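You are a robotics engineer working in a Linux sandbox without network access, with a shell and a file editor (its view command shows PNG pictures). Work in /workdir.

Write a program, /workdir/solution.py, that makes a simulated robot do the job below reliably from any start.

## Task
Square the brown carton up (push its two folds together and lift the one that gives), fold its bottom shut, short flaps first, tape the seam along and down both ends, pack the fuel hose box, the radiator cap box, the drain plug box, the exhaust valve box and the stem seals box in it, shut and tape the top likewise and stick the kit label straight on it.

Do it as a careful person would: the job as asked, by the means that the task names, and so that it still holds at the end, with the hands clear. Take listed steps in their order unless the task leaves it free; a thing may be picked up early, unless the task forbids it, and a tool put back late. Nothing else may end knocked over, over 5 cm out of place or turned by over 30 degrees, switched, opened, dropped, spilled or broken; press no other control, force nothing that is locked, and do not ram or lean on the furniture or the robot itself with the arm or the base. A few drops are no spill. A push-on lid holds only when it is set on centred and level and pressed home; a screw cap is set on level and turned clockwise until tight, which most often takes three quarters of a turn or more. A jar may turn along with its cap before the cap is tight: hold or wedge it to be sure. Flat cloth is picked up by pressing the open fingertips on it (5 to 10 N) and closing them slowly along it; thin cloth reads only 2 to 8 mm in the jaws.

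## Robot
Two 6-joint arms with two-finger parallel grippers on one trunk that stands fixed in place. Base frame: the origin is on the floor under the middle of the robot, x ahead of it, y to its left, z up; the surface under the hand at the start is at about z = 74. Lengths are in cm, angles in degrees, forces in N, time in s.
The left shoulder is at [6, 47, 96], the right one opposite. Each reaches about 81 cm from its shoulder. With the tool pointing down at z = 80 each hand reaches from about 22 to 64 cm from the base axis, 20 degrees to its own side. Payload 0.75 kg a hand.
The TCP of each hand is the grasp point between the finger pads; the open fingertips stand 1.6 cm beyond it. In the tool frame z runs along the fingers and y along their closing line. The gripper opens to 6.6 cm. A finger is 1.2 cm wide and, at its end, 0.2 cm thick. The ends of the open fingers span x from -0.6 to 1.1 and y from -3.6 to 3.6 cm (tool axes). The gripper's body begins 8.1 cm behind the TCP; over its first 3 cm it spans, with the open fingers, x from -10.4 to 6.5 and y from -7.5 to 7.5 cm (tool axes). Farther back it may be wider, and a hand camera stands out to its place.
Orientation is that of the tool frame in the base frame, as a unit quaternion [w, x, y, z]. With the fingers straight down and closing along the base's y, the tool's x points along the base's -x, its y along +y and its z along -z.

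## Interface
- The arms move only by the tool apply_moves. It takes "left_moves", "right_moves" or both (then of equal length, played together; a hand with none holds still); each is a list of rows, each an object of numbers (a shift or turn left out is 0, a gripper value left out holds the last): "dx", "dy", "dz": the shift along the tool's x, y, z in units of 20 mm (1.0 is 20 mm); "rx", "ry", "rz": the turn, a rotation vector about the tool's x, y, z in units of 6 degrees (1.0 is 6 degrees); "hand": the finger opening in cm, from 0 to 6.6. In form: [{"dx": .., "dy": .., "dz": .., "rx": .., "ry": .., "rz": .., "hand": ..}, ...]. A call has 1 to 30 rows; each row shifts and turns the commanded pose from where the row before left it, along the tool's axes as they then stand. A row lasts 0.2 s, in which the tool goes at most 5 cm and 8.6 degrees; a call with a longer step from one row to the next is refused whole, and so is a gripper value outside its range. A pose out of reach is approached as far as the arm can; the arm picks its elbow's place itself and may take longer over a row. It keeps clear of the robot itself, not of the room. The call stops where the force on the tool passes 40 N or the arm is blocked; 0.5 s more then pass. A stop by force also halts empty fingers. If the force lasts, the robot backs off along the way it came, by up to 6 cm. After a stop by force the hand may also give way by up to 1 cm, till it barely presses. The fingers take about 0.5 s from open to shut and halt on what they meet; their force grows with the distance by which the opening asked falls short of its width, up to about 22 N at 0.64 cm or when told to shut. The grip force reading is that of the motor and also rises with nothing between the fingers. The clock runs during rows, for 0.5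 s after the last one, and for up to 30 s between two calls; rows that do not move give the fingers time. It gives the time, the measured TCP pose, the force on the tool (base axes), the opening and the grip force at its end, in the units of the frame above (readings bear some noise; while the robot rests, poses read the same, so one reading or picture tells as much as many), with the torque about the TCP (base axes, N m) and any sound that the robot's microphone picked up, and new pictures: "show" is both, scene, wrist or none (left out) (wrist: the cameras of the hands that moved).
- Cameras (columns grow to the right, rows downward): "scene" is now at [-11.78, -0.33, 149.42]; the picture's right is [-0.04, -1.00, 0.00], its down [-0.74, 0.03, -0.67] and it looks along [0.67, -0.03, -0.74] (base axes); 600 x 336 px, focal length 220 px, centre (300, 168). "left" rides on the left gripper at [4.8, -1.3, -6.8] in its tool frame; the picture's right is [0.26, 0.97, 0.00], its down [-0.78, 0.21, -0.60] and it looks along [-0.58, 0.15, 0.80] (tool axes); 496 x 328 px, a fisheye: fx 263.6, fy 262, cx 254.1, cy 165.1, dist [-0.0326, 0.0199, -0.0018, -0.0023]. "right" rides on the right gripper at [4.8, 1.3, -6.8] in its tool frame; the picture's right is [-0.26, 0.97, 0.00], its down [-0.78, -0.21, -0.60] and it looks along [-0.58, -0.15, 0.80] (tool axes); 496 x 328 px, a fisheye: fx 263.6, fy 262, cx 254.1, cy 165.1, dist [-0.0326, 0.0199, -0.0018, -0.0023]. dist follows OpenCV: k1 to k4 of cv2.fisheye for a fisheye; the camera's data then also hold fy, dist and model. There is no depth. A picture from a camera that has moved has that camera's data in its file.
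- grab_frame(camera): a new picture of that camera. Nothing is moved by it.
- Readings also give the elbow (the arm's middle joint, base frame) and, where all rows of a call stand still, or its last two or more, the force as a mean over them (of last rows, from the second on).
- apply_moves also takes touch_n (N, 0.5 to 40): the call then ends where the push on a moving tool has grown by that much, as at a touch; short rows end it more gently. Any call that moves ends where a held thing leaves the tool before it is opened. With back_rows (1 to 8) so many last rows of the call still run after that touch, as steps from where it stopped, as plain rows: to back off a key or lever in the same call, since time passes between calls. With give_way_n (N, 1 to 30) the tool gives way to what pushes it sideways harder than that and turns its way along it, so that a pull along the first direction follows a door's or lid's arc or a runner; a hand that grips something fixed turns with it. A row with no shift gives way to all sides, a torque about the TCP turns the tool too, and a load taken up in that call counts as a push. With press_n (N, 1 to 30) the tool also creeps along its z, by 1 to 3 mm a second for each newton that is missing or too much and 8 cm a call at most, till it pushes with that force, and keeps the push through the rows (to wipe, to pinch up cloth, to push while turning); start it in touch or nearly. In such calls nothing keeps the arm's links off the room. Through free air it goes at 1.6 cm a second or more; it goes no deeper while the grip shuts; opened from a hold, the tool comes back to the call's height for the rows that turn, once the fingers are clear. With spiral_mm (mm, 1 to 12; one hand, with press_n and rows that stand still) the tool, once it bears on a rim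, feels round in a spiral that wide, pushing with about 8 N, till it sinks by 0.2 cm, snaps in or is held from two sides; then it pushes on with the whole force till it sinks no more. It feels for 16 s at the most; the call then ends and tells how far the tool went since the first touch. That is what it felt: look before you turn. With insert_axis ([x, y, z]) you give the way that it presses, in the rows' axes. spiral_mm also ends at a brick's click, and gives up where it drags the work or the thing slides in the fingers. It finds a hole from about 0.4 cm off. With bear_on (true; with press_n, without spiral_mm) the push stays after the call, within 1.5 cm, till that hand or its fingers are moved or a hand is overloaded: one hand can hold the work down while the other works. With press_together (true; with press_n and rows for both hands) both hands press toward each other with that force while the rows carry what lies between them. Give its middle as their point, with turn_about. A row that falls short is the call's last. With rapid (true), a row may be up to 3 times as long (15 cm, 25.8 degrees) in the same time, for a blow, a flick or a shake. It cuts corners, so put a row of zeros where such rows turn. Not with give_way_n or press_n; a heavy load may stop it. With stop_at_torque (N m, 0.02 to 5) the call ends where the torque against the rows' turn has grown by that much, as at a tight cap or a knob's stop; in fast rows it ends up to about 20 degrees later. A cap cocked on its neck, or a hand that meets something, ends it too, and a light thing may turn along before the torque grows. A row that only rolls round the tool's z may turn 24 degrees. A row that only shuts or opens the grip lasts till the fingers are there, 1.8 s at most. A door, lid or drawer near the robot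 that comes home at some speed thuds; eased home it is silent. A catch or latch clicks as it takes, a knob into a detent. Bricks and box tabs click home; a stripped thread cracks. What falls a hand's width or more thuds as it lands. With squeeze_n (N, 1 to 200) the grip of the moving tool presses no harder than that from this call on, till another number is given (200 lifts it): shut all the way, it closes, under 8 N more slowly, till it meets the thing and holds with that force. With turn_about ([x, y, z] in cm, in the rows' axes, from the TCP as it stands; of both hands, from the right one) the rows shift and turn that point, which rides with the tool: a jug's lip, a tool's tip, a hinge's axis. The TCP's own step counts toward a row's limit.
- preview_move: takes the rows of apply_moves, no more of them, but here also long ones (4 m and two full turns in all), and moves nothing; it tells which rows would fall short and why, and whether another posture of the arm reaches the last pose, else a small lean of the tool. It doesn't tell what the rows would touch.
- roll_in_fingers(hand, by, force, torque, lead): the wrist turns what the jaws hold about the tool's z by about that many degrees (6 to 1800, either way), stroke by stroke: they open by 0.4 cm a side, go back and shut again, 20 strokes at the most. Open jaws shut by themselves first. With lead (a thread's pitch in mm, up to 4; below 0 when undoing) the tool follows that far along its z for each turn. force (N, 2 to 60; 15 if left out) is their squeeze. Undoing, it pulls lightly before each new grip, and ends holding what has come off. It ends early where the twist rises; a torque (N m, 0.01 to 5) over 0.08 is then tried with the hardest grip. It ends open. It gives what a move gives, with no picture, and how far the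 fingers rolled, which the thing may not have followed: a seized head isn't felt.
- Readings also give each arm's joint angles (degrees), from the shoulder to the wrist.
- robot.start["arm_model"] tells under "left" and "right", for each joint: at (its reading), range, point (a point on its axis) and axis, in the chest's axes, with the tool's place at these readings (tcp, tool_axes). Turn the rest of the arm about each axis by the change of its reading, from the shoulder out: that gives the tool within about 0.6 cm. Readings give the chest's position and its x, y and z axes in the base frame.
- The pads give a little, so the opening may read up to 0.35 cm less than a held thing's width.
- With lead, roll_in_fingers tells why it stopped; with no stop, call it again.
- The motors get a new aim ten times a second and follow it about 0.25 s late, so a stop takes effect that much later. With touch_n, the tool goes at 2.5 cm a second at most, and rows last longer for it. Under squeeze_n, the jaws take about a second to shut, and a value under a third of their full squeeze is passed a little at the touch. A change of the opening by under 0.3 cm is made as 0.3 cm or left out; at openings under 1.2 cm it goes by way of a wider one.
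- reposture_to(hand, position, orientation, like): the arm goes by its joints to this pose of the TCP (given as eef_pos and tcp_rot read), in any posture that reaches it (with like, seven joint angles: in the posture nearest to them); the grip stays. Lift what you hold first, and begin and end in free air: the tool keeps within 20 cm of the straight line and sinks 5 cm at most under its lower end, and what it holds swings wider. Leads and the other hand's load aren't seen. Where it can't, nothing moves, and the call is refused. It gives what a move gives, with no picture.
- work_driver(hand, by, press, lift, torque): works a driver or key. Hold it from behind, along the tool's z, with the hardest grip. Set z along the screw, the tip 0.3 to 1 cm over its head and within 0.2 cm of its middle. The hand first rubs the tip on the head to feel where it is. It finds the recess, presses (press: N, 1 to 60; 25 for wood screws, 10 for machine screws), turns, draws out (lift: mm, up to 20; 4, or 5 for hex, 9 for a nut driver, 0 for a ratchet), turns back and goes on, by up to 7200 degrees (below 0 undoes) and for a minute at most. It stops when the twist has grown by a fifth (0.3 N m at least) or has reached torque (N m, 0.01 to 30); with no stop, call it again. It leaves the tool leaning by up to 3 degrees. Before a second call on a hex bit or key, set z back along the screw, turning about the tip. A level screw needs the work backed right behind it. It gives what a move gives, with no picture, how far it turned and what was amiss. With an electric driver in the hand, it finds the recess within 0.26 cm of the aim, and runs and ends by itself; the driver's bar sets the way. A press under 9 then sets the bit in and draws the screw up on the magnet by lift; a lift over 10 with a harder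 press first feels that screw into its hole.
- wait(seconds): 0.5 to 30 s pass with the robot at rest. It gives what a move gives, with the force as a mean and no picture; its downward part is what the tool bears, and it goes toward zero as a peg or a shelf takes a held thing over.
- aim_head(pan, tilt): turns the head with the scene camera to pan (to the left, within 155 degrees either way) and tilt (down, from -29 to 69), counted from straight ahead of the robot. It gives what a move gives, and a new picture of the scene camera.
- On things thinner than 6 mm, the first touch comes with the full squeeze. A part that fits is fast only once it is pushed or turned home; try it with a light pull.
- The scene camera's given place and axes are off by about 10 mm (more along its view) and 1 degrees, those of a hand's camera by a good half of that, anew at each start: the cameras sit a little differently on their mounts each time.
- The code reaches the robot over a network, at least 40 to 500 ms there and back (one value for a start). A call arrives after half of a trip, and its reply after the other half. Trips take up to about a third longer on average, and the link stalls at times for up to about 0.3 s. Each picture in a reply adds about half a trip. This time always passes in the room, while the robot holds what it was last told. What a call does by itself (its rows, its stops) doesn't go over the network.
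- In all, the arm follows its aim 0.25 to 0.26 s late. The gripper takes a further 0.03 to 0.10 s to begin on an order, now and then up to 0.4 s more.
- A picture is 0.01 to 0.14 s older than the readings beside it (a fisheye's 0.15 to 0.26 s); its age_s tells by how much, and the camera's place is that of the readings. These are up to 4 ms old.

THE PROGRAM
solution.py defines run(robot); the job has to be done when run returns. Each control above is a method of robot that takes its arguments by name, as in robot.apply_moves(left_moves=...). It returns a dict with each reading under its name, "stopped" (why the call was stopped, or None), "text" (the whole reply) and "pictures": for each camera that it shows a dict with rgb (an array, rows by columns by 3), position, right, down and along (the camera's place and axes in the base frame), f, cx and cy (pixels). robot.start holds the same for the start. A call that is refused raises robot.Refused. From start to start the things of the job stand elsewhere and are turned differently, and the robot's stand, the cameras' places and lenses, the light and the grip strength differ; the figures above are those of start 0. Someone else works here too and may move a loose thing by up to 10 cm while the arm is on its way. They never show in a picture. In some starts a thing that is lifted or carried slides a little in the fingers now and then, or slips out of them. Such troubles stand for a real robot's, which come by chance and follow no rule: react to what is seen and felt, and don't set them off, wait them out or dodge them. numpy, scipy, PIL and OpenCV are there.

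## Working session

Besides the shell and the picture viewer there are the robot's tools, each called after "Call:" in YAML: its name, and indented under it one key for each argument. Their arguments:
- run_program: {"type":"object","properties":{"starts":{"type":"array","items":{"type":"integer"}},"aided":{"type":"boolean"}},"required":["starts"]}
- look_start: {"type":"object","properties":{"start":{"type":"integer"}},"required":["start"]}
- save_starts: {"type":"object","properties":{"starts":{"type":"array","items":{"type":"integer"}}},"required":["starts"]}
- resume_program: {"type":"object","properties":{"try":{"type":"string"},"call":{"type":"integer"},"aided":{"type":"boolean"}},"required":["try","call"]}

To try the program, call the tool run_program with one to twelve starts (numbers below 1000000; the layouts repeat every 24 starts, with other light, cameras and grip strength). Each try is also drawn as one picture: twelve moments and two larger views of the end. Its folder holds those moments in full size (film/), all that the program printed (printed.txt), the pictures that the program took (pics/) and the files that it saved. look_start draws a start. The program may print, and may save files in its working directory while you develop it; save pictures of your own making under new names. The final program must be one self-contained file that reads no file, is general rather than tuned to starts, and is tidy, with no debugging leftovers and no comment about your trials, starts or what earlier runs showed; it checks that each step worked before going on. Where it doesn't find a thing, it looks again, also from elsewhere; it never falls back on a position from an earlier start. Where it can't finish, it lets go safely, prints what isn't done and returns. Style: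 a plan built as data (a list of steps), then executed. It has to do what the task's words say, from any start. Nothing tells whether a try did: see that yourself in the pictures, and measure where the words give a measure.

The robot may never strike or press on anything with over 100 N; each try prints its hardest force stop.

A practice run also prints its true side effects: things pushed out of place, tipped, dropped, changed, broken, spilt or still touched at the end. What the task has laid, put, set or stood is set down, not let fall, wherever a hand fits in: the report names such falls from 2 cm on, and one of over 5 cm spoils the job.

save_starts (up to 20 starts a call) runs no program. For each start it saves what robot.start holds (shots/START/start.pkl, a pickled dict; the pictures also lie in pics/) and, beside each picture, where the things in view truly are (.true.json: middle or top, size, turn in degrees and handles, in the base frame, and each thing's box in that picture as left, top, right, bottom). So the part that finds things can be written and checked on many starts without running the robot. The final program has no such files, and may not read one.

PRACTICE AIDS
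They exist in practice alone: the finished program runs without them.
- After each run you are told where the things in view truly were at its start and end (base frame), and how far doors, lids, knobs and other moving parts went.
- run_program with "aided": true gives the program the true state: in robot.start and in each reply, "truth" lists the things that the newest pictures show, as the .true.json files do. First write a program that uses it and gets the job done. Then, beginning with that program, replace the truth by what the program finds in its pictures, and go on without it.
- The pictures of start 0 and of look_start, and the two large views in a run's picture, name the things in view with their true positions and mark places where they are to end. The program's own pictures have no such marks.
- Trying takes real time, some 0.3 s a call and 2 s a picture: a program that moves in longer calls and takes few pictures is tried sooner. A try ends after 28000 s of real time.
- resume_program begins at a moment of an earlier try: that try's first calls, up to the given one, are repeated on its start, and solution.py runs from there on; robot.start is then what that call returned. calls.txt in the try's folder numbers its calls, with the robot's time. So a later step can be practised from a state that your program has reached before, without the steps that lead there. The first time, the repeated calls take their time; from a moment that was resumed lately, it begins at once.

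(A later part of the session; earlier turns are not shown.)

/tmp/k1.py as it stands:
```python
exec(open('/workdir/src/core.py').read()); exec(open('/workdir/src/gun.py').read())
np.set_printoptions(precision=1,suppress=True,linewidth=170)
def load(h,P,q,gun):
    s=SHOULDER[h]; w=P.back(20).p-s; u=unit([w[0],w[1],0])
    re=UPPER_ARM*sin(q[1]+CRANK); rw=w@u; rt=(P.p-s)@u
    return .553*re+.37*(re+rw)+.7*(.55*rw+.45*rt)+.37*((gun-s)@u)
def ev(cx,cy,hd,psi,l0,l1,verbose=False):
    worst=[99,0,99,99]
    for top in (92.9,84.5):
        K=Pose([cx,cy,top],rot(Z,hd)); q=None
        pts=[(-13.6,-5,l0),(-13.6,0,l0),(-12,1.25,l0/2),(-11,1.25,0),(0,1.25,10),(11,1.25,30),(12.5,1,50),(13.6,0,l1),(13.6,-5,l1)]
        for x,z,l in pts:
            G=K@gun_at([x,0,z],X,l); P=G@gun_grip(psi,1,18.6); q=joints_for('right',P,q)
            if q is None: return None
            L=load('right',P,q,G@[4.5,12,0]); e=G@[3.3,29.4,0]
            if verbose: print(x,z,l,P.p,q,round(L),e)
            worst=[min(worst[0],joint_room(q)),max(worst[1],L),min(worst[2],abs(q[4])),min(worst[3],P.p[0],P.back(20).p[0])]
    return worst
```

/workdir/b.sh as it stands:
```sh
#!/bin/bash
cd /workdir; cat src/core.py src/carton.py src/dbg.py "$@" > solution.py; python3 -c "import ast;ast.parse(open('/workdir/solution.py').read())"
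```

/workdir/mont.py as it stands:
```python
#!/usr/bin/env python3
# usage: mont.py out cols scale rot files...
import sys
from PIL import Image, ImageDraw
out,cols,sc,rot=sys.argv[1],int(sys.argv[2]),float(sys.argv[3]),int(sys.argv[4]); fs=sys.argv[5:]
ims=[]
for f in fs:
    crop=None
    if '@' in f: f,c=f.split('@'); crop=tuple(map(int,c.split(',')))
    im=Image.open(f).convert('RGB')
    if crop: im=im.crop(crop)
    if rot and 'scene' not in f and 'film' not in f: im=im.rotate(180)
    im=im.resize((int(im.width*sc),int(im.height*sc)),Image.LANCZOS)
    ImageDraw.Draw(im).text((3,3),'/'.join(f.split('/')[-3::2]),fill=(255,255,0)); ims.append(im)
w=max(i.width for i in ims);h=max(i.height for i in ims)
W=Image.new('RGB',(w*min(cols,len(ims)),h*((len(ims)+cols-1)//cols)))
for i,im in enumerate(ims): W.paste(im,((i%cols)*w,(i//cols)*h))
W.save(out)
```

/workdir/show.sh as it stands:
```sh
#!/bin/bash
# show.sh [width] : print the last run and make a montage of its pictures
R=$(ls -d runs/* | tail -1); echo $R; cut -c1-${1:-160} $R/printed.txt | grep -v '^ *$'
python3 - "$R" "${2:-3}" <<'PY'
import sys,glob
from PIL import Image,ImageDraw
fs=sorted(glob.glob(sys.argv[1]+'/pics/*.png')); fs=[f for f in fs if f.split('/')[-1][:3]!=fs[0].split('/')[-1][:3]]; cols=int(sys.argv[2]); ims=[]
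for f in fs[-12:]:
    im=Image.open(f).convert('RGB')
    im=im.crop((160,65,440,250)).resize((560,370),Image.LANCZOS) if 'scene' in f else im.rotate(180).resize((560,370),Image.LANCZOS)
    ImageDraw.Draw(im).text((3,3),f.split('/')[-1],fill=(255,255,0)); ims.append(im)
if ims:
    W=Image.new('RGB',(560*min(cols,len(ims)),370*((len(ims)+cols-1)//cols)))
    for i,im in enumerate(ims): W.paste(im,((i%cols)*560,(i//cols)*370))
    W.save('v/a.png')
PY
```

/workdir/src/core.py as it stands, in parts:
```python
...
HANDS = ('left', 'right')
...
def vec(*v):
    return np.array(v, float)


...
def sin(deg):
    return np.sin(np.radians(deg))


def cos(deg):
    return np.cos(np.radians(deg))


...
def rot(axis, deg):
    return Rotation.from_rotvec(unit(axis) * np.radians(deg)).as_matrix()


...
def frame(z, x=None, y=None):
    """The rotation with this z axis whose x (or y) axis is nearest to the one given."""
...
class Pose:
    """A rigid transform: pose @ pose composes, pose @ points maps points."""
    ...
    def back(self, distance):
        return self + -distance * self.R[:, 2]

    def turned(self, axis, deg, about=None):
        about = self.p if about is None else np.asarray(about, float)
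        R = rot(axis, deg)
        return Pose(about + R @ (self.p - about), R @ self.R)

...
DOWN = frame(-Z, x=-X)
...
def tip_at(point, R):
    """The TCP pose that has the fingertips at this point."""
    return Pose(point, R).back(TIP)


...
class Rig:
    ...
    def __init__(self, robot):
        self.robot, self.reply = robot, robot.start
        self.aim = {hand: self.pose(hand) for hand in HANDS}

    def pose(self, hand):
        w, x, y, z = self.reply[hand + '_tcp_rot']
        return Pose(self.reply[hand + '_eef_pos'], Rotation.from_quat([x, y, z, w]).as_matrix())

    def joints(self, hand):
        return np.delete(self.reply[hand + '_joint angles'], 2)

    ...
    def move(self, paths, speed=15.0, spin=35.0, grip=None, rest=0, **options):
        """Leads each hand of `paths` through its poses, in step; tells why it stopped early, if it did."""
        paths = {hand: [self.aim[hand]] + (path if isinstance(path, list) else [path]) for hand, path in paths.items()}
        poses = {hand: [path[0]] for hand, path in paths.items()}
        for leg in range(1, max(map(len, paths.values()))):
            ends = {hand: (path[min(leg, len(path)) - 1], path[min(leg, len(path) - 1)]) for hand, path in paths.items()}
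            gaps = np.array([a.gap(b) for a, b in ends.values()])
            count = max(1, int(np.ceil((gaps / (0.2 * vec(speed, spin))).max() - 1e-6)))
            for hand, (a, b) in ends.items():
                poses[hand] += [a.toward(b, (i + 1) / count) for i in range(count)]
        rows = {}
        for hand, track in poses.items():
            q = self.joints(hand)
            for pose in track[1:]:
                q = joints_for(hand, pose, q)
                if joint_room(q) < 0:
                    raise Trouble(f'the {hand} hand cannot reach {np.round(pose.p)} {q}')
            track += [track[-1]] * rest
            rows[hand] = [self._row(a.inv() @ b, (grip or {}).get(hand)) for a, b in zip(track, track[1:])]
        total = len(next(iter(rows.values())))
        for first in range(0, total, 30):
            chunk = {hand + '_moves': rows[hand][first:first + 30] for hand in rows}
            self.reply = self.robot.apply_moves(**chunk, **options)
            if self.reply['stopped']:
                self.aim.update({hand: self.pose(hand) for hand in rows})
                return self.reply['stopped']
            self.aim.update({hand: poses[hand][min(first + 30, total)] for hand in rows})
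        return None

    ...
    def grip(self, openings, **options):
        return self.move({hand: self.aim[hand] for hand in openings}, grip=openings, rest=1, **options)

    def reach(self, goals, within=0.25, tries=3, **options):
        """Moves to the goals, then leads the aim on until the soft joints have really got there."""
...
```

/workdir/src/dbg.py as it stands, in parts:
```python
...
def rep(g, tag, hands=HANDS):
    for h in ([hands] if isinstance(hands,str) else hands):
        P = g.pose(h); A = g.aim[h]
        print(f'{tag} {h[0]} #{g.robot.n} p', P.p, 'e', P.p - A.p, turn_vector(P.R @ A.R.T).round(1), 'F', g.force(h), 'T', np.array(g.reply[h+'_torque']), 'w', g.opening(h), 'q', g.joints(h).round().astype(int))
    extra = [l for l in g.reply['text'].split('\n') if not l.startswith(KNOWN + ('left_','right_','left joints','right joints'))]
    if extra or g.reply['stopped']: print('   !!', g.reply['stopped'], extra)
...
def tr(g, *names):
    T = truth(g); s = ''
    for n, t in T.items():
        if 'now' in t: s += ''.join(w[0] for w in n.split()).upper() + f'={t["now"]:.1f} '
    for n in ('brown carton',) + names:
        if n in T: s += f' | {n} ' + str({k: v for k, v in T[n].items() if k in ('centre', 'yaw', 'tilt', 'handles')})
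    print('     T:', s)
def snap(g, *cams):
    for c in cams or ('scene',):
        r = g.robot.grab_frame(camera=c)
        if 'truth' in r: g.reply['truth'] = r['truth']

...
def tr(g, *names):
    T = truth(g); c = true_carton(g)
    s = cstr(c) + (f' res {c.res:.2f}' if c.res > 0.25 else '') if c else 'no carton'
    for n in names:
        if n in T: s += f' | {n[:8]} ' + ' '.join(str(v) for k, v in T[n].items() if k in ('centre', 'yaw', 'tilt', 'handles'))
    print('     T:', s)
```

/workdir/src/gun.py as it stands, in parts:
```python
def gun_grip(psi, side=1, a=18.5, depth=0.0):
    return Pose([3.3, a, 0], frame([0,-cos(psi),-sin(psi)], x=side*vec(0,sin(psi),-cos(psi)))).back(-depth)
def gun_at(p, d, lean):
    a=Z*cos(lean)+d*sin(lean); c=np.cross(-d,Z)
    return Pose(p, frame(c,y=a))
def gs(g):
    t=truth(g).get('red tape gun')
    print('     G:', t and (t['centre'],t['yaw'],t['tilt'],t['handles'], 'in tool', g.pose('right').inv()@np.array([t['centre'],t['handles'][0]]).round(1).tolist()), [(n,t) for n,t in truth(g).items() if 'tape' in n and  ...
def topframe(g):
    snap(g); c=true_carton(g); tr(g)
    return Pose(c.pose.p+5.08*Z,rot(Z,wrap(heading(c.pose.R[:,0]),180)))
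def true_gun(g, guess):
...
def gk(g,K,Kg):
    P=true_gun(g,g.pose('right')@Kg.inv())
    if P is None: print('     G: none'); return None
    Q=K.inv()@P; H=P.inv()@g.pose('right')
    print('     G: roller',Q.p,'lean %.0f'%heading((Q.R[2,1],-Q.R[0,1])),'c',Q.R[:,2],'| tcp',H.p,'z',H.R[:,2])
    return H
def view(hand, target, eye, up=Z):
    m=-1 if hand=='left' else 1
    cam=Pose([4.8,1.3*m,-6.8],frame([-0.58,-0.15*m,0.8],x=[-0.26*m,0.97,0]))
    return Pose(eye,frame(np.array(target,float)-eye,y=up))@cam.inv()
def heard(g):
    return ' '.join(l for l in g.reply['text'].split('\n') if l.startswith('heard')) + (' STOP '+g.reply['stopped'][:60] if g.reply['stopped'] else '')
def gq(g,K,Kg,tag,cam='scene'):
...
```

```bash
cd /workdir && ./show.sh; tail -1 $(ls -d runs/* | tail -1)/calls.txt | cut -c1-100
```

```text
runs/033_start5
resumed (np.float64(0.030000000000001137), 248, '../031_start5/state2.pkl')
     T: p [36.65 -5.5  87.63] u [-1.   -0.04  0.  ] w [-0. -0. -1.] sq 90.5 bot[f91 r98 b90 l96] top[l0]
     G: roller [1.85 0.46 1.45] lean 20 c [ 0.03 -1.   -0.04] | tcp [ 4.03 18.2   0.98] z [ 0.07 -0.28 -0.96]
heard: rip
tilt -10 F[ 5.3  1.8 -1. ] T-0.25 dK[-0. -0.] roller[2.4 0.7 1.4] lean -11 c[0.   1.   0.02] 
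tilt -25 F[ 7.2  1.9 -1.3] T-0.37 dK[-0. -0.] roller[2.4 0.5 1.4] lean -27 c[0.04 1.   0.05] 
tilt -35 F[ 7.8  2.5 -0.5] T-0.47 dK[-0. -0.] roller[2.4 0.7 1.4] lean -38 c[0.02 1.   0.05] 
tilt -42 F[8.8 3.7 4. ] T-0.20 dK[-0.  -0.2] roller[2.3 0.6 2.2] lean -44 c[0.02 1.   0.05] 
lift F[-6.7 -1.9 -3.2] T-0.13 dK[-0.  -0.2] roller[-0.3  1.1  7.2] lean -3 c[0.01 1.   0.05] 
away F[ 6.8  0.8 -7.7] T-0.08 dK[-0.  -0.2] roller[-7.4 13.3  8.6] lean -3 c[-0.02  1.    0.03] heard: snap
hold l #263 p [36.96 -1.89 96.95] e [ 0.48 -0.42  4.52] [-2.2 -3.2 -1.5] F [ 0.8 -1.   2.1] T [ 0.06  0.07 -0.07] w 6.56 q [ 50  24  83  36  42 -62]
     T: p [36.65 -5.28 87.62] u [-1.   -0.04  0.  ] w [-0.  0. -1.] sq 90.5 bot[f91 r98 b90 l96] top[]
moved l #265 p [40.15 -6.93 96.75] e [ 0.45 -0.58  4.32] [-2.  -2.6 -1.2] F [-7.7  7.4 -2.5] T [-0.04 -0.02  0.03] w 6.56 q [ 47  52  33  37  78 -73]
END call 266                                                                                                                                                    
259 427.9 s apply_moves
```

```bash
cd /workdir && python3 - <<'EOF'
s=open('src/core.py').read()
s=s.replace("self.aim.update({hand: self.pose(hand) for hand in rows})","self.aim = {hand: self.pose(hand) for hand in HANDS}")
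open('src/core.py','w').write(s)
s=open('show.sh').read()
s=s.replace("grep -v '^ *$'\n","sed 's/ *$//' | grep -v '^$' | grep -v '^END\\|^resumed'; tail -1 $R/calls.txt\n")
open('show.sh','w').write(s)
EOF
cat > src/e2.py <<'EOF'
def main(g, mem):
    h='right'
    g.aim['left']=g.aim['left']+vec(0.4,0,3.1)
    g.move({'left':g.aim['left']+vec(-3,20,3)}); rep(g,'l','left')
    K=topframe(g); Kg=gk(g,K,gun_grip(80,1,18.8)); K=K.turned(Z,180)
    def P(x,z,l,y=0): return K@gun_at([x,y,z],X,l)@Kg
    a=g.aim['left']; R=frame([0,sin(40),-cos(40)],x=-Y)
    hold=lambda z,x=0,y=-2: tip_at([x,y,z],R)
    g.move({'left':[K@hold(4),K@hold(-1.5)]}); rep(g,'hold','left')
    K2=Pose([37,-8,K.p[2]],rot(Z,155))
    g.move({'left':K2@hold(-1.5)},speed=5,spin=15); rep(g,'moved','left')
    g.move({'left':[K2@hold(5),K2@hold(5,0,-20)]})
    K=topframe(g).turned(Z,180); mem['K']=(K.p,K.R)
    g.move({'left':[K@hold(4,0,-6),K@hold(-2,0,-6)]}); rep(g,'hold','left')
    g.move({h:[P(-17,6,-20),P(-16,-5,-25)]},speed=8); Kg=gq(g,K,Kg,'pre') or Kg
    for x,z,l in [(-14.5,-5,-25),(-13.5,-5,-25),(-12.5,-5,-25),(-11.5,-5,-25),(-11.5,-3,-25),(-11.5,-1,-25),(-11.8,1,-25),(-11.5,2.5,-20),(-10,1.5,-10),(-7,0.5,0),(0,0.5,10),(10,0.5,30),(12,0.3,45),(12.8,-0.5,52),(12.5,-2,55),(12,-4,55),(12,-6,55)]:
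        g.move({h:P(x,z,l)},speed=5); gq(g,K,Kg,f'{x,z,l}')
EOF
./b.sh src/gun.py src/e2.py
```

```text
(no output)
```

Call:
resume_program:
  try: "033_start5"
  call: 259
  aided: true

```text
start 5: the program ran to its end; ended at 441 s after 7 calls; force stops 0; side effects: kit carton back bottom is still touched; kit tape gun is still touched; picture: runs/034_start5/film.png
truly, at the start (base frame, cm): brown carton middle [38.5, 8.5, 74.2], turned -90.0 degrees; fuel hose box middle [31.5, 28.2, 76.0], turned 21.0 degrees; brown carton inside top [34.0, 8.5, 82.8], turned -90.0 degrees; radiator cap box middle [42.8, 32.2, 76.0], turned 180.0 degrees; drain plug box middle [57.0, 28.3, 75.3], turned -42.0 degrees; exhaust valve box middle [46.1, 44.4, 75.4], turned -96.0 degrees; stem seals box middle [26.6, 38.4, 75.1], turned 62.0 degrees; kit label middle [53.5, -40.5, 81.5], turned -90.0 degrees; brown carton back bottom flap middle [29.1, -8.5, 75.2], turned to 0.0 degrees (shut 90.0, open 0.0); brown carton back wall middle [38.5, -8.5, 75.2], turned to 178.0 degrees (shut 90.0, open 0.0); brown carton front bottom flap middle [29.1, 8.5, 74.2], turned to 0.0 degrees (shut 90.0, open 0.0); brown carton left bottom flap middle [29.5, 12.0, 74.9], turned to 0.0 degrees (shut 90.0, open 0.0); brown carton left wall middle [38.5, 12.0, 74.9], turned to 2.0 degrees (shut 90.0, open 0.0); brown carton back top flap middle [47.9, -8.5, 75.2], turned to 0.0 degrees (shut 90.0, open 0.0); brown carton front top flap middle [47.9, 8.5, 74.2], turned to 0.0 degrees (shut 90.0, open 0.0); brown carton left top flap middle [47.5, 12.0, 74.9], turned to 0.0 degrees (shut 90.0, open 0.0)
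truly, at the end (base frame, cm): brown carton middle [37.1, -13.8, 87.6], turned 2.0 degrees; fuel hose box middle [28.4, 52.1, 76.0], turned 3.0 degrees; brown carton inside top [36.7, -5.1, 92.1], turned 2.0 degrees; radiator cap box middle [40.2, 56.0, 76.0], turned -179.0 degrees; drain plug box middle [57.2, 28.6, 75.3], turned -42.0 degrees; exhaust valve box middle [45.7, 45.3, 75.4], turned -97.0 degrees; stem seals box middle [26.6, 38.4, 75.1], turned 62.0 degrees; kit label middle [53.5, -40.5, 81.5], turned -90.0 degrees; brown carton back bottom flap middle [36.4, -0.8, 92.7], turned to 90.6 degrees (shut 90.0, open 0.0); red tape gun middle [50.4, -17.5, 115.1], turned -151.0 degrees; brown carton back wall middle [36.2, 3.6, 87.6], turned to 89.5 degrees (shut 90.0, open 0.0); brown carton right bottom flap middle [44.6, -4.8, 91.7], turned to 98.2 degrees (shut 90.0, open 0.0); brown carton front bottom flap middle [36.9, -9.5, 92.7], turned to 90.7 degrees (shut 90.0, open 0.0); brown carton left bottom flap middle [28.8, -5.4, 91.9], turned to 95.9 degrees (shut 90.0, open 0.0); brown carton right wall middle [48.8, -4.6, 87.6], turned to 90.5 degrees (shut 90.0, open 0.0); brown carton left wall middle [24.5, -5.6, 87.6], turned to 90.5 degrees (shut 90.0, open 0.0)
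truly, parts that move: brown carton back bottom flap turns from 90 (shut) to 0 (open) degrees: 0 at the start, 0 to 90.6 on the way, 90.6 at the end; brown carton back wall turns from 90 (shut) to 0 (open) degrees: 178 at the start, 89.5 to 178 on the way, 89.5 at the end; brown carton front bottom flap turns from 90 (shut) to 0 (open) degrees: 0 at the start, 0 to 90.7 on the way, 90.7 at the end; brown carton left bottom flap turns from 90 (shut) to 0 (open) degrees: 0 at the start, 0 to 95.9 on the way, 95.9 at the end; brown carton left wall turns from 90 (shut) to 0 (open) degrees: 2 at the start, 2 to 90.5 on the way, 90.5 at the end; brown carton back top flap turns from 90 (shut) to 0 (open) degrees: 0 at the start, 0 to 0 on the way, 0 at the end; brown carton front top flap turns from 90 (shut) to 0 (open) degrees: 0 at the start, 0 to 0 on the way, 0 at the end; brown carton left top flap turns from 90 (shut) to 0 (open) degrees: 0 at the start, 0 to 0.4 on the way, 0.4 at the end
```

```bash
cd /workdir && ./show.sh
```

```text
runs/034_start5
l l #267 p [ 37.45  13.19 102.33] e [ 0.35 -0.46 -2.7 ] [-1.6 -1.9 -1.2] F [ 4.7 -3.5  0.8] T [-0.01 -0.12  0.05] w 6.56 q [ 31  14  87  42  76 -96]
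     T: p [36.65 -5.28 87.62] u [-1.   -0.04  0.  ] w [-0.  0. -1.] sq 90.5 bot[f91 r98 b90 l96] top[]
     G: roller [  7.43 -13.34   8.63] lean -3 c [ 0.02 -1.    0.03] | tcp [ 3.35 18.82  0.92] z [ 0.1  -0.24 -0.96]
hold l #269 p [37.2  -3.33 93.95] e [ 0.68 -1.07  1.53] [-4.7 -3.  -0. ] F [ 1.3 -3.  13.1] T [-0.08  0.46 -0.08] w 6.56 q [ 50  28  85  42  36 -66]
moved l #270 p [38.27 -6.39 93.82] e [-0.01 -1.13  1.4 ] [-4.1 -2.1 -0.1] F [-6.8  6.4 10.9] T [0.01 0.43 0.1 ] w 6.6 q [ 48  45  54  42  66 -81]
     T: p [36.66 -5.06 87.62] u [-1.   -0.04  0.  ] w [-0.  0. -1.] sq 90.5 bot[f91 r98 b91 l96] top[]
hold l #273 p [37.57  0.75 94.07] e [ 1.21 -1.21  2.14] [-5.6 -3.4  0.5] F [ 1.4 -1.5 17.5] T [-0.08  0.61 -0.07] w 6.56 q [ 47  23  94  49  34 -76]
TROUBLE the right hand cannot reach [ 58. -10. 117.] None
266 440.4 s apply_moves
```

```bash
cd /workdir && cat >> src/gun.py <<'EOF'
def resync(g,h,P):
    x,y,z,w=Rotation.from_matrix(P.R).as_quat()
    g.reply=g.robot.reposture_to(hand=h,position=P.p.tolist(),orientation=[w,x,y,z],like=g.reply[h+'_joint angles']); g.aim[h]=P
EOF
cat > src/e2.py <<'EOF'
def main(g, mem):
    h='right'
    g.aim['left']=g.aim['left']+vec(0.4,0,3.1)
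    g.move({'left':g.aim['left']+vec(-3,20,3)}); resync(g,'left',g.pose('left')); rep(g,'l','left')
    K=topframe(g); Kg=gk(g,K,gun_grip(80,1,18.8)); K=K.turned(Z,180)
    def P(x,z,l,y=0): return K@gun_at([x,y,z],X,l)@Kg
    R=frame([0,sin(50),-cos(50)],x=-Y)
    hold=lambda z,x=0,y=-2: tip_at([x,y,z],R)
    g.move({'left':[K@hold(-3,-6,-14),K@hold(-3,-6,-8.8)]})
    K2=Pose([35,-9,K.p[2]],rot(Z,155))
    g.move({'left':K2@hold(-3,-6,-8.8)},speed=5,spin=15); rep(g,'moved','left')
    g.move({'left':[K2@hold(0,-6,-13),K2@hold(5,0,-20)]})
    K=topframe(g).turned(Z,180); mem['K']=(K.p,K.R)
    R=frame([0,sin(35),-cos(35)],x=-Y)
    g.move({'left':[K@hold(4,0,-6),K@hold(-2,0,-6)]}); rep(g,'hold','left')
    g.move({h:[P(-16,4,-10),P(-16,-5,-25)]},speed=8); Kg=gq(g,K,Kg,'pre') or Kg
    for x,z,l in [(-14.5,-5,-25),(-13.5,-5,-25),(-12.5,-5,-25),(-11.5,-5,-25),(-11.5,-3,-25),(-11.5,-1,-25),(-11.8,1,-25),(-11.5,2.5,-20),(-10,1.5,-10),(-7,0.5,0),(0,0.5,10),(10,0.5,30),(12,0.3,45),(12.8,-0.5,52),(12.5,-2,55),(12,-4,55),(12,-6,55)]:
        g.move({h:P(x,z,l)},speed=5); gq(g,K,Kg,f'{x,z,l}')
EOF
./b.sh src/gun.py src/e2.py
```

```text
(no output)
```

Call:
resume_program:
  try: "033_start5"
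  call: 259
  aided: true

```text
start 5: the program ran to its end; ended at 464 s after 32 calls; force stops 0; side effects: kit carton back bottom is still touched; kit tape gun is still touched; picture: runs/035_start5/film.png
truly, at the start (base frame, cm): brown carton middle [38.5, 8.5, 74.2], turned -90.0 degrees; fuel hose box middle [31.5, 28.2, 76.0], turned 21.0 degrees; brown carton inside top [34.0, 8.5, 82.8], turned -90.0 degrees; radiator cap box middle [42.8, 32.2, 76.0], turned 180.0 degrees; drain plug box middle [57.0, 28.3, 75.3], turned -42.0 degrees; exhaust valve box middle [46.1, 44.4, 75.4], turned -96.0 degrees; stem seals box middle [26.6, 38.4, 75.1], turned 62.0 degrees; kit label middle [53.5, -40.5, 81.5], turned -90.0 degrees; brown carton back bottom flap middle [29.1, -8.5, 75.2], turned to 0.0 degrees (shut 90.0, open 0.0); brown carton back wall middle [38.5, -8.5, 75.2], turned to 178.0 degrees (shut 90.0, open 0.0); brown carton front bottom flap middle [29.1, 8.5, 74.2], turned to 0.0 degrees (shut 90.0, open 0.0); brown carton left bottom flap middle [29.5, 12.0, 74.9], turned to 0.0 degrees (shut 90.0, open 0.0); brown carton left wall middle [38.5, 12.0, 74.9], turned to 2.0 degrees (shut 90.0, open 0.0); brown carton back top flap middle [47.9, -8.5, 75.2], turned to 0.0 degrees (shut 90.0, open 0.0); brown carton front top flap middle [47.9, 8.5, 74.2], turned to 0.0 degrees (shut 90.0, open 0.0); brown carton left top flap middle [47.5, 12.0, 74.9], turned to 0.0 degrees (shut 90.0, open 0.0)
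truly, at the end (base frame, cm): brown carton middle [35.7, -20.0, 87.6], turned -19.0 degrees; fuel hose box middle [28.4, 52.1, 76.0], turned 3.0 degrees; brown carton inside top [38.5, -11.8, 92.1], turned -19.0 degrees; radiator cap box middle [40.2, 56.0, 76.0], turned -179.0 degrees; drain plug box middle [57.2, 28.6, 75.3], turned -42.0 degrees; exhaust valve box middle [45.7, 45.3, 75.4], turned -97.0 degrees; stem seals box middle [26.6, 38.4, 75.1], turned 62.0 degrees; kit label middle [53.5, -40.5, 81.5], turned -90.0 degrees; brown carton back bottom flap middle [39.8, -7.6, 92.7], turned to 90.6 degrees (shut 90.0, open 0.0); red tape gun middle [40.9, -11.7, 108.8], turned -16.0 degrees; brown carton right bottom flap middle [45.9, -14.4, 91.7], turned to 98.2 degrees (shut 90.0, open 0.0); brown carton left bottom flap middle [31.0, -9.2, 91.9], turned to 95.8 degrees (shut 90.0, open 0.0); brown carton front bottom flap middle [37.1, -16.0, 92.7], turned to 90.6 degrees (shut 90.0, open 0.0); brown carton right wall middle [50.0, -15.7, 87.6], turned to 90.4 degrees (shut 90.0, open 0.0); brown carton left wall middle [26.9, -7.8, 87.6], turned to 90.4 degrees (shut 90.0, open 0.0); brown carton left top flap middle [26.9, -7.9, 78.6], turned to 0.4 degrees (shut 90.0, open 0.0)
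truly, parts that move: brown carton back bottom flap turns from 90 (shut) to 0 (open) degrees: 0 at the start, 0 to 90.6 on the way, 90.6 at the end; brown carton back wall turns from 90 (shut) to 0 (open) degrees: 178 at the start, 89.5 to 178 on the way, 89.5 at the end; brown carton front bottom flap turns from 90 (shut) to 0 (open) degrees: 0 at the start, 0 to 90.6 on the way, 90.6 at the end; brown carton left bottom flap turns from 90 (shut) to 0 (open) degrees: 0 at the start, 0 to 95.8 on the way, 95.8 at the end; brown carton left wall turns from 90 (shut) to 0 (open) degrees: 2 at the start, 2 to 90.5 on the way, 90.4 at the end; brown carton back top flap turns from 90 (shut) to 0 (open) degrees: 0 at the start, 0 to 0 on the way, 0 at the end; brown carton front top flap turns from 90 (shut) to 0 (open) degrees: 0 at the start, -0.6 to 0 on the way, -0.6 at the end; brown carton left top flap turns from 90 (shut) to 0 (open) degrees: 0 at the start, 0 to 0.4 on the way, 0.4 at the end
```

```bash
cd /workdir && ./show.sh
```

```text
runs/035_start5
l l #268 p [ 37.46  13.33 102.01] e [-0.04  0.1  -0.37] [ 0.3  0.3 -0.2] F [-3.   0.5 -0.6] T [-0.12 -0.06  0.05] w 6.56 q [ 31  15  87  42  76 -96]
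     T: p [36.65 -5.28 87.62] u [-1.   -0.04  0.  ] w [-0.  0. -1.] sq 90.5 bot[f91 r98 b90 l96] top[]
     G: roller [  7.43 -13.34   8.63] lean -3 c [ 0.02 -1.    0.03] | tcp [ 3.35 18.82  0.93] z [ 0.1  -0.24 -0.96]
moved l #271 p [44.73 -2.1  89.83] e [ 0.06  0.35 -0.9 ] [0.7 0.6 0.4] F [-8.2  6.5  0. ] T [-0.08 -0.05  0.09] w 6.56 q [ 38  55  46  51  73 -89]
     T: p [ 38.75 -10.89  87.63] u [-0.95  0.32  0.  ] w [-0.  0. -1.] sq 90.5 bot[f91 r98 b90 l96] top[l0]
hold l #274 p [40.87 -4.88 93.86] e [-0.1  -0.54  1.84] [-2.  -0.2 -0.1] F [ 2.7 -1.9 18.8] T [ 0.2   0.36 -0.31] w 6.56 q [ 46  47  47  34  70 -70]
pre F[ 8.   3.3 -5. ] T0.06 dK[-0.   0.9] roller[-15.6  -1.3  -4.9] lean -25 c[0.04 1.   0.02]
(-14.5, -5, -25) F[-3.2 -2.3 -2.9] T0.10 dK[-0.   0.9] roller[-14.3  -0.9  -5.5] lean -26 c[0. 1. 0.]
(-13.5, -5, -25) F[-10.6  -4.   -5.5] T0.20 dK[-0.   0.9] roller[-13.8  -0.3  -7.4] lean -25 c[0.   1.   0.02]
(-12.5, -5, -25) F[-12.1  -3.6  -5.1] T0.52 dK[-0.   0.9] roller[-13.7  -0.3  -7.4] lean -24 c[0.03 1.   0.02]
(-11.5, -5, -25) F[-12.6  -3.3  -4.9] T0.71 dK[-0.   0.9] roller[-13.7  -0.1  -7.8] lean -20 c[0. 1. 0.]
(-11.5, -3, -25) F[-3.3  0.  -7.4] T0.71 dK[-0.   0.9] roller[-13.6  -0.1  -6.6] lean -20 c[0.02 1.   0.02]
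(-11.5, -1, -25) F[-3.4 -0.3 -8.8] T0.65 dK[-0.   0.9] roller[-13.8  -0.1  -4.8] lean -20 c[0.02 1.   0.02]
(-11.8, 1, -25) F[-3.  -0.3 -7.9] T0.44 dK[-0.   0.9] roller[-13.7  -0.2  -2.9] lean -21 c[0.01 1.   0.02]
(-11.5, 2.5, -20) F[-11.2  -4.6  -3.3] T0.33 dK[-0.   0.9] roller[-13.7  -0.4  -0.3] lean -16 c[-0.01  1.    0.  ]
(-10, 1.5, -10) F[-11.8  -4.5  -3.3] T0.71 dK[-0.   0.9] roller[-13.5  -0.   -0.9] lean -2 c[-0.03  1.   -0.  ] heard: rip
(-7, 0.5, 0) F[-12.2  -5.2  -4. ] T0.96 dK[-0.1  0.9] roller[-13.5  -0.3  -0.9] lean 17 c[-0.02  1.    0.  ]
(0, 0.5, 10) F[-4.8 -3.7  2.8] T0.01 dK[0.  0.9] roller[ 0.1 -0.8  1.4] lean 10 c[-0.02  1.   -0.  ] heard: rip, rip
TROUBLE the right hand cannot reach [ 27.  -8. 112.] [ 61.98 -17.7  129.1  179.65  10.04 -27.76]
291 464.1 s grab_frame
```

```bash
cd /workdir && cat > src/e2.py <<'EOF'
def joint_room(q): return 1
def main(g, mem):
    h='right'
    K=topframe(g); Kg=gk(g,K,gun_grip(80,1,18.8)); K=K.turned(Z,180)
    def P(x,z,l,y=0): return K@gun_at([x,y,z],X,l)@Kg
    for x,z,l in [(5,0.5,10),(10,0.5,10),(12,0.3,25),(12.8,-0.5,45),(12.5,-2,55),(12,-4,55),(12,-6,55),(13,-6,30),(17,-4,10),(21,2,0),(10,10,0)]:
        g.move({h:P(x,z,l)},speed=5); q=g.joints(h).round(); gq(g,K,Kg,f'{x,z,l} {q[3:]}')
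    g.move({h:P(0,10,0,20)}); print(heard(g))
    a=g.aim['left']
    g.move({'left':[a+vec(0,0,5),a+vec(-8,20,8),view('left',K@[12,0,-2],K@[24,-12,8])]}); snap(g,'scene','left')
EOF
./b.sh src/gun.py src/e2.py
```

```text
(no output)
```

Call:
resume_program:
  try: "035_start5"
  call: 290
  aided: true

```text
start 5: the program ran to its end; ended at 494 s after 27 calls; force stops 0; side effects: kit tape gun is still touched; picture: runs/036_start5/film.png
truly, at the start (base frame, cm): brown carton middle [38.5, 8.5, 74.2], turned -90.0 degrees; fuel hose box middle [31.5, 28.2, 76.0], turned 21.0 degrees; brown carton inside top [34.0, 8.5, 82.8], turned -90.0 degrees; radiator cap box middle [42.8, 32.2, 76.0], turned 180.0 degrees; drain plug box middle [57.0, 28.3, 75.3], turned -42.0 degrees; exhaust valve box middle [46.1, 44.4, 75.4], turned -96.0 degrees; stem seals box middle [26.6, 38.4, 75.1], turned 62.0 degrees; kit label middle [53.5, -40.5, 81.5], turned -90.0 degrees; brown carton back bottom flap middle [29.1, -8.5, 75.2], turned to 0.0 degrees (shut 90.0, open 0.0); brown carton back wall middle [38.5, -8.5, 75.2], turned to 178.0 degrees (shut 90.0, open 0.0); brown carton front bottom flap middle [29.1, 8.5, 74.2], turned to 0.0 degrees (shut 90.0, open 0.0); brown carton left bottom flap middle [29.5, 12.0, 74.9], turned to 0.0 degrees (shut 90.0, open 0.0); brown carton left wall middle [38.5, 12.0, 74.9], turned to 2.0 degrees (shut 90.0, open 0.0); brown carton back top flap middle [47.9, -8.5, 75.2], turned to 0.0 degrees (shut 90.0, open 0.0); brown carton front top flap middle [47.9, 8.5, 74.2], turned to 0.0 degrees (shut 90.0, open 0.0); brown carton left top flap middle [47.5, 12.0, 74.9], turned to 0.0 degrees (shut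 90.0, open 0.0)
truly, at the end (base frame, cm): brown carton middle [35.9, -19.2, 87.6], turned -18.0 degrees; fuel hose box middle [28.4, 52.1, 76.0], turned 3.0 degrees; brown carton inside top [38.6, -10.9, 92.1], turned -18.0 degrees; radiator cap box middle [40.2, 56.0, 76.0], turned -179.0 degrees; drain plug box middle [57.2, 28.6, 75.3], turned -42.0 degrees; exhaust valve box middle [45.7, 45.3, 75.4], turned -97.0 degrees; stem seals box middle [26.6, 38.4, 75.1], turned 62.0 degrees; kit label middle [53.5, -40.5, 81.5], turned -90.0 degrees; red tape gun middle [51.3, -37.1, 104.3], turned 167.0 degrees; brown carton left wall middle [26.9, -7.1, 87.6], turned to 90.4 degrees (shut 90.0, open 0.0); brown carton left bottom flap middle [31.0, -8.4, 91.9], turned to 95.8 degrees (shut 90.0, open 0.0); brown carton back bottom flap middle [39.8, -6.7, 92.7], turned to 90.6 degrees (shut 90.0, open 0.0); brown carton left top flap middle [27.0, -7.1, 78.7], turned to 0.4 degrees (shut 90.0, open 0.0); brown carton back wall middle [41.2, -2.6, 87.6], turned to 89.6 degrees (shut 90.0, open 0.0); brown carton front bottom flap middle [37.2, -15.1, 92.7], turned to 90.6 degrees (shut 90.0, open 0.0); brown carton back top flap middle [41.2, -2.6, 78.3], turned to -0.7 degrees (shut 90.0, open 0.0)
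truly, parts that move: brown carton back bottom flap turns from 90 (shut) to 0 (open) degrees: 0 at the start, 0 to 90.6 on the way, 90.6 at the end; brown carton back wall turns from 90 (shut) to 0 (open) degrees: 178 at the start, 89.6 to 178 on the way, 89.6 at the end; brown carton front bottom flap turns from 90 (shut) to 0 (open) degrees: 0 at the start, 0 to 90.7 on the way, 90.6 at the end; brown carton left bottom flap turns from 90 (shut) to 0 (open) degrees: 0 at the start, 0 to 95.8 on the way, 95.8 at the end; brown carton left wall turns from 90 (shut) to 0 (open) degrees: 2 at the start, 2 to 90.5 on the way, 90.4 at the end; brown carton back top flap turns from 90 (shut) to 0 (open) degrees: 0 at the start, -0.7 to 0 on the way, -0.7 at the end; brown carton front top flap turns from 90 (shut) to 0 (open) degrees: 0 at the start, -0.6 to 0.9 on the way, 0.9 at the end; brown carton left top flap turns from 90 (shut) to 0 (open) degrees: 0 at the start, 0 to 0.4 on the way, 0.4 at the end
```

```bash
cd /workdir && ./show.sh; R=$(ls -d runs/* | tail -1); ./mont.py v/a.png 2 1.5 0 $(ls $R/pics/*png | tail -2)
```

```text
runs/036_start5
     T: p [ 38.44 -11.79  87.62] u [-0.95  0.32  0.  ] w [-0.  0. -1.] sq 90.4 bot[f91 r98 b91 l96] top[l0]
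     G: roller [-0.11  0.85  1.36] lean 10 c [ 0.03 -1.   -0.  ] | tcp [ 4.06 18.28  1.16] z [ 0.08 -0.24 -0.97]
(5, 0.5, 10) [104.  22.  59.] F[-4.1 -4.3  1.7] T-0.04 dK[-0.  0.] roller[ 4.9 -0.6  1.4] lean 9 c[ 0.02  1.   -0.03] heard: rip
(10, 0.5, 10) [119.  12.  47.] F[-2.8 -4.5  0.2] T-0.04 dK[-0.  0.] roller[ 9.7 -0.8  1.4] lean 10 c[ 0.04  1.   -0.04] heard: rip
(12, 0.3, 25) [175.   8. -14.] F[-0.6 -5.3 -2.1] T-0.05 dK[-0.  0.] roller[10.2 -1.   1.5] lean 18 c[ 0.03  1.   -0.05]
(12.8, -0.5, 45) [173.   8. -12.] F[-0.4 -4.7 -0.5] T-0.21 dK[-0.  0.] roller[10.1 -1.   1.5] lean 19 c[ 0.02  1.   -0.05]
(12.5, -2, 55) [174.   8. -14.] F[ 0.1 -4.4  0.5] T-0.12 dK[-0.  0.] roller[10.3 -1.   1.4] lean 19 c[ 0.02  1.   -0.05]
(12, -4, 55) [176.  12. -17.] F[-0.7 -1.9  6.6] T0.07 dK[-0.  0.] roller[10.2 -1.3  1.5] lean 21 c[ 0.04  1.   -0.09] heard: rip
(12, -6, 55) [174.  13. -16.] F[ 0.9 -2.2  8.7] T0.18 dK[-0.  0.] roller[10.2 -1.3  1.5] lean 22 c[ 0.    1.   -0.09]
(13, -6, 30) [106.  27.  72.] F[ 4.8  2.8 -5. ] T-0.36 dK[-0.  0.] roller[13.4  0.5 -0.5] lean -8 c[0.01 1.   0.01]
(17, -4, 10) [94. 40. 98.] F[ 3.1  3.8 -4.9] T0.07 dK[-0.  0.] roller[14.7  1.3  2.5] lean -27 c[-0.02  1.    0.05]
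(21, 2, 0) [ 83.  48. 121.] F[ 4.4  3.2 -5.9] T0.09 dK[-0.  0.] roller[14.1  1.9  9.2] lean -36 c[-0.04  1.    0.07]
(10, 10, 0) [ 79.  62. 124.] F[ 5.5  3.8 -5.6] T0.11 dK[-0.  0.] roller[0.7 1.2 9.2] lean -37 c[-0.02  1.    0.09] heard: snap
317 493.6 s grab_frame
```

View /workdir/v/a.png

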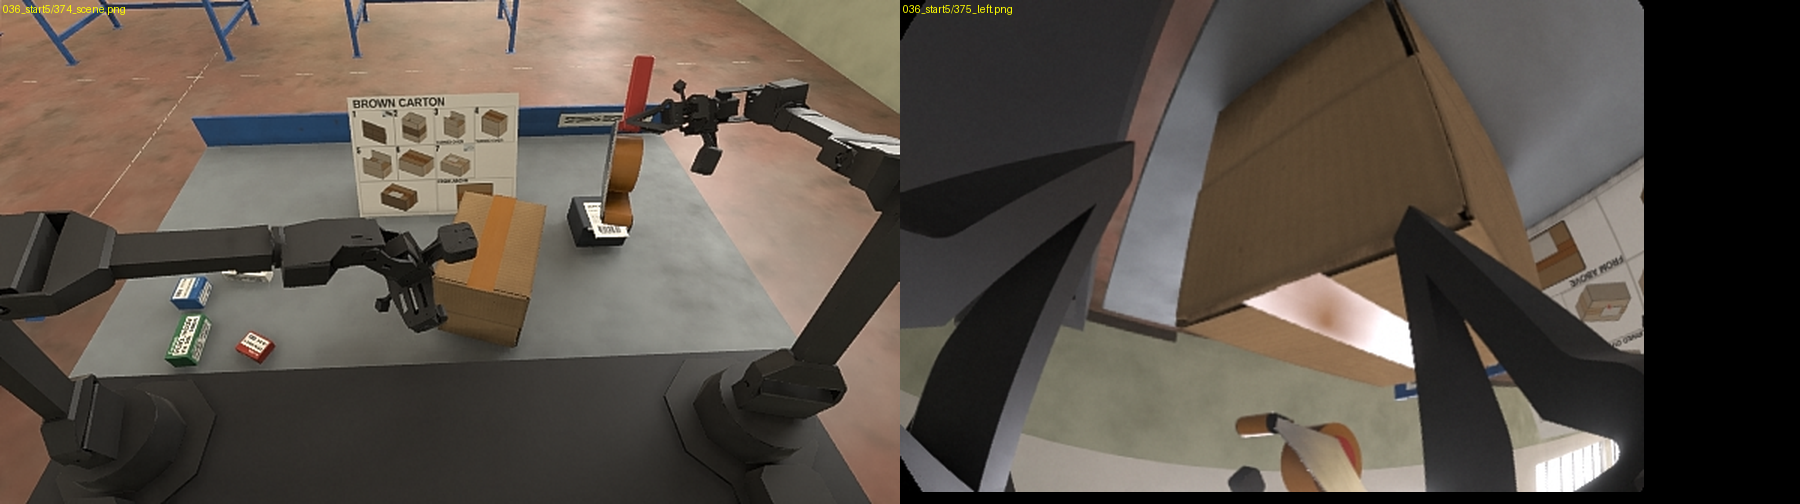

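```bash
cd /workdir && sed -i 's/gun_grip(psi,1,18.6)/gun_grip(psi,-1,18.0)/' /tmp/k1.py && cat > /tmp/k2.py <<'EOF'
exec(open('/tmp/k1.py').read())
for psi in (30,41,50):
    print('psi',psi)
    for cx,cy in ((36,-6),(33,-10),(36,-12),(40,-12),(36,-18)):
        s=''
        for hd in (120,130,140,150,160):
            w=ev(cx,cy,hd,psi,-20,55); s+=f' | {hd}: '+(' '.join('%3.0f'%v for v in w) if w else '      none     ')
        print(cx,cy,s)
ev(36,-12,140,35,-20,55,True)
EOF
python3 /tmp/k2.py; grep -n "gun" runs/029_start5/solution.py | tail -8; sed -n '/^def main/,$p' runs/029_start5/solution.py; tail -32 runs/029_start5/calls.txt | tr '\n' ';'
```

```text
psi 30
36 -6  | 120:       none      | 130:       none      | 140:       none      | 150:   3 103  53  -4 | 160:       none     
33 -10  | 120:       none      | 130:       none      | 140:  13 102  53  -5 | 150:  30  91  50  -7 | 160:       none     
36 -12  | 120:       none      | 130:       none      | 140:  24  97  52  -2 | 150:  22  96  50  -4 | 160:       none     
40 -12  | 120:       none      | 130:       none      | 140:  25  97  52   2 | 150:       none      | 160:       none     
36 -18  | 120:       none      | 130:  19  96  52   2 | 140:  29  85  49  -2 | 150:  29  92  48  -4 | 160:       none     
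psi 41
36 -6  | 120:       none      | 130:       none      | 140:  17 105  39  -2 | 150:  31  96  36  -4 | 160:       none     
33 -10  | 120:       none      | 130:       none      | 140:  25  97  38  -5 | 150:  36  87  34  -7 | 160:  30  96  34  -8
36 -12  | 120:       none      | 130:  17 103  36   1 | 140:  30  93  36  -2 | 150:  40  92  34  -4 | 160:  13 102  35  -5
40 -12  | 120:       none      | 130:  17 104  38   5 | 140:  31  93  35   2 | 150:  21 100  35  -0 | 160:       none     
36 -18  | 120:  18 101  35   5 | 130:  30  91  38   1 | 140:  39  81  34  -2 | 150:  41  89  34  -4 | 160:  23  97  38  -5
psi 50
36 -6  | 120:       none      | 130:       none      | 140:  22 101  26  -2 | 150:  34  93  22  -4 | 160:  24 103  24  -4
33 -10  | 120:       none      | 130:  17 104  21  -3 | 140:  29  94  26  -5 | 150:  39  84  20  -7 | 160:  37  94  23  -7
36 -12  | 120:       none      | 130:  22 100  23   0 | 140:  33  89  22  -2 | 150:  42  89  20  -4 | 160:  33  98  26  -4
40 -12  | 120:       none      | 130:  23 100  26   4 | 140:  34  90  21   2 | 150:  35  97  22   0 | 160:       none     
36 -18  | 120:  23  98  22   4 | 130:  33  88  26   0 | 140:  42  77  20  -2 | 150:  36  86  23  -4 | 160:  35  95  31  -4
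-13.6 -5 -20 [ 53.5 -26.7 103.7] [ 10.1  18.8  77.7  38.4  69.7 -42.8] 82 [ 56.5 -29.2 114.4]
-13.6 0 -20 [ 53.5 -26.7 108.7] [ 10.1  18.5  68.6  36.7  77.2 -36.8] 82 [ 56.5 -29.2 119.4]
-12 1.25 -10.0 [ 50.1 -23.8 111.3] [ 17.9   9.9  74.6  26.8  70.7 -32.3] 75 [ 51.6 -25.1 122.5]
-11 1.25 0 [ 47.  -21.2 112.2] [ 26.9   3.6  80.8  14.6  63.6 -25.9] 69 [ 47.  -21.2 123.6]
0 1.25 10 [ 36.1 -12.1 112.4] [ 53.7  -2.2  87.7 -11.9  60.1   3.3] 62 [ 34.6 -10.8 123.7]
11 1.25 30 [ 22.9  -1.  111.4] [ 85.6  13.3  73.5 -42.8  79.3  28.9] 75 [ 18.5   2.7 121.3]
12.5 1 50 [ 17.5   3.5 108. ] [ 96.3  29.9  61.1 -58.1  92.8  28.6] 89 [ 10.8   9.1 115.3]
13.6 0 55 [ 15.7   5.  105.9] [ 98.7  36.1  56.7 -61.5  95.9  28.1] 93 [  8.6  11.  112.5]
13.6 -5 55 [ 15.7   5.  100.9] [ 98.7  37.6  63.6 -61.   91.8  35.6] 93 [  8.6  11.  107.5]
-13.6 -5 -20 [ 53.5 -26.7  95.3] [ 10.1  22.8  88.1  42.9  58.8 -53.2] 84 [ 56.5 -29.2 106. ]
-13.6 0 -20 [ 53.5 -26.7 100.3] [ 10.1  20.   82.5  40.   65.1 -46.9] 83 [ 56.5 -29.2 111. ]
-12 1.25 -10.0 [ 50.1 -23.8 102.9] [ 17.9  10.6  89.8  30.6  56.7 -40.7] 75 [ 51.6 -25.1 114.1]
-11 1.25 0 [ 47.  -21.2 103.8] [ 26.9   4.2  96.1  17.6  48.3 -31.2] 69 [ 47.  -21.2 115.2]
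0 1.25 10 [ 36.1 -12.1 104. ] [ 53.7  -1.2 102.7 -14.8  44.6   7.9] 63 [ 34.6 -10.8 115.3]
11 1.25 30 [ 22.9  -1.  103. ] [ 85.6  14.6  87.7 -46.   68.1  40.2] 76 [ 18.5   2.7 112.9]
12.5 1 50 [17.5  3.5 99.6] [ 96.3  32.6  72.7 -58.3  85.2  40.8] 90 [ 10.8   9.1 106.9]
13.6 0 55 [15.7  5.  97.5] [ 98.7  39.4  66.9 -60.9  89.3  40.1] 94 [  8.6  11.  104.1]
13.6 -5 55 [15.7  5.  92.5] [ 98.7  43.2  70.1 -61.2  85.9  46.2] 95 [ 8.6 11.  99.1]
323:def gun_grip(psi, side=1, a=18.5, depth=0.0):
325:def gun_at(p, d, lean):
329:    t=truth(g).get('red tape gun')
330:    print('     G:', t and (t['centre'],t['yaw'],t['tilt'],t['handles'], 'in tool', g.pose('right').inv()@np.array([t['centre'],t['handles'][0]]).round(1).tolist()), [(n,t) for n,t in truth(g).items() if 'tape' in n and 'gun' not in n])
354:    G=GUN@gun_grip(52,1,18.8)
359:    Kg=gun_grip(49,1,18.8)
360:    g.move({h:[gun_at([40,-22,92],-X,10)@Kg,K@gun_at([16,0,-2],-X,10)@Kg]}); rep(g,'ready',h); snap(g); gs(g); tr(g)
def main(g, mem):
    K=topframe(g)
    def RT(s,t=40): return frame([0,-s*sin(t),-cos(t)],x=-X)
    def F(s,a,r=5.5,off=0.5,t=40,x=0):
        return K@tip_at([x,s*(8.67-r*sin(a)+off*cos(a)),r*cos(a)+off*sin(a)],RT(s,t))
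    g.move({'left':[F(1,0,off=5),K@tip_at([0,11,-2.5],RT(1,60)),K@tip_at([0,8.3,-2.5],RT(1,60))],'right':F(-1,0,off=5)},grip={'left':0,'right':0})
    for aa in [(0,15,30),(45,60),(75,90,110)]:
        g.move({'right':[F(-1,a) for a in aa]},speed=8); rep(g,f'f{aa}'); snap(g); tr(g)
    K=topframe(g)
    g.move({'left':[K@tip_at([0,11,-2.5],RT(1,60)),F(1,0,off=2)]})
    for aa in [(0,15,30),(45,60),(75,90)]:
        g.move({'left':[F(1,a) for a in aa]},speed=8); rep(g,f'f{aa}'); snap(g); tr(g)
    RS=frame([sin(45),0,-cos(45)],x=-Z)
    K=topframe(g)
    g.move({'left':[K@tip_at([-4,3,1.5],RT(1,30)),K@tip_at([-8,3,1.5],RS)]},speed=8); snap(g); tr(g)
    g.move({'left':K@tip_at([-8,0,1.5],RS)},grip={'left':6.6})
    g.move({'left':K@tip_at([-8,0,-1.7],RS)},speed=5); rep(g,'hold'); 
    g.move({'right':g.aim['right']+vec(0,-12,10)}); K=topframe(g)
    h='right'
    GUN=Pose([35,-25.6,76.9],frame(Z,y=-Y))
    G=GUN@gun_grip(52,1,18.8)
    g.reach({h:[Pose([35,-35,105],frame(-Z,x=-Y)),G.back(8)]},grip={h:6.6}); rep(g,'above',h)
    g.reach({h:G}); rep(g,'at',h)
    g.grip({h:0},squeeze_n=200); rep(g,'grip',h)
    g.move({h:G+25*Z},speed=8)
    Kg=gun_grip(49,1,18.8)
    g.move({h:[gun_at([40,-22,92],-X,10)@Kg,K@gun_at([16,0,-2],-X,10)@Kg]}); rep(g,'ready',h); snap(g); gs(g); tr(g)
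181 335.7 s apply_moves;182 335.9 s grab_frame;183 337.1 s apply_moves;184 337.3 s grab_frame;185 338.9 s apply_moves;186 339.1 s grab_frame;187 339.4 s grab_frame;188 341.3 s apply_moves;189 342.6 s apply_moves;190 342.8 s grab_frame;191 344.0 s apply_moves;192 344.2 s grab_frame;193 345.4 s apply_moves;194 345.6 s grab_frame;195 345.9 s grab_frame;196 349.0 s apply_moves;197 349.2 s grab_frame;198 350.2 s apply_moves;199 351.7 s apply_moves;200 353.6 s apply_moves;201 353.8 s grab_frame;202 359.4 s apply_moves;203 360.4 s apply_moves;204 361.4 s apply_moves;205 362.3 s apply_moves;206 363.6 s apply_moves;207 364.5 s apply_moves;208 366.0 s apply_moves;209 369.9 s apply_moves;210 376.7 s apply_moves;211 377.8 s apply_moves;212 378.0 s grab_frame;
```

```bash
cd /workdir && cat > src/e2.py <<'EOF'
def main(g, mem):
    h='right'
    resync(g,h,g.pose(h))
    K=topframe(g).turned(Z,180)
    R=frame([0,sin(50),-cos(50)],x=-Y)
    hold=lambda z,x=0,y=-2: tip_at([x,y,z],R)
    g.move({'left':Pose([35,25,103],DOWN)})
    GUN=Pose([35,-27,76.9],frame(Z,y=-Y))
    Kg=gun_grip(49,1,18.8); G=GUN@Kg
    g.move({h:[gun_at([45,-32,92],-X,10)@Kg,G+vec(0,-3,25),G+3*Z]},speed=10,spin=20); g.reach({h:G+0.3*Z},speed=3); g.grip({h:6.6}); g.move({h:[G.back(8),Pose([35,-35,105],frame(-Z,x=-Y)),Pose([30,-60,100],DOWN)]})
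    snap(g); gs(g); GUN=true_gun(g,GUN); print(GUN.p,GUN.R[:,1],GUN.R[:,2])
    R0=frame(-Z,y=X)
    g.move({h:[Pose([36,-35,105],DOWN),K@tip_at([0,0,5],R0),K@tip_at([0,0,-1],R0)]}); rep(g,'press',h)
    K2=Pose([36,-10,K.p[2]],rot(Z,143))
    g.move({h:[K2@tip_at([0,0,-1],R0),K2@tip_at([0,0,6],R0)]},speed=5,spin=15); snap(g); tr(g)
    G=GUN@gun_grip(55,-1,17.8)
    g.reach({h:[Pose([35,-40,105],DOWN),G.back(8)]},grip={h:6.6}); rep(g,'above',h); snap(g,'right')
    g.reach({h:G}); rep(g,'at',h); snap(g,'right','scene')
    g.grip({h:0},squeeze_n=200); rep(g,'grip',h)
    g.move({h:G+25*Z},speed=8); snap(g); Kg=gk(g,K,gun_grip(40,-1,17.8))
EOF
./b.sh src/gun.py src/e2.py
```

```text
(no output)
```

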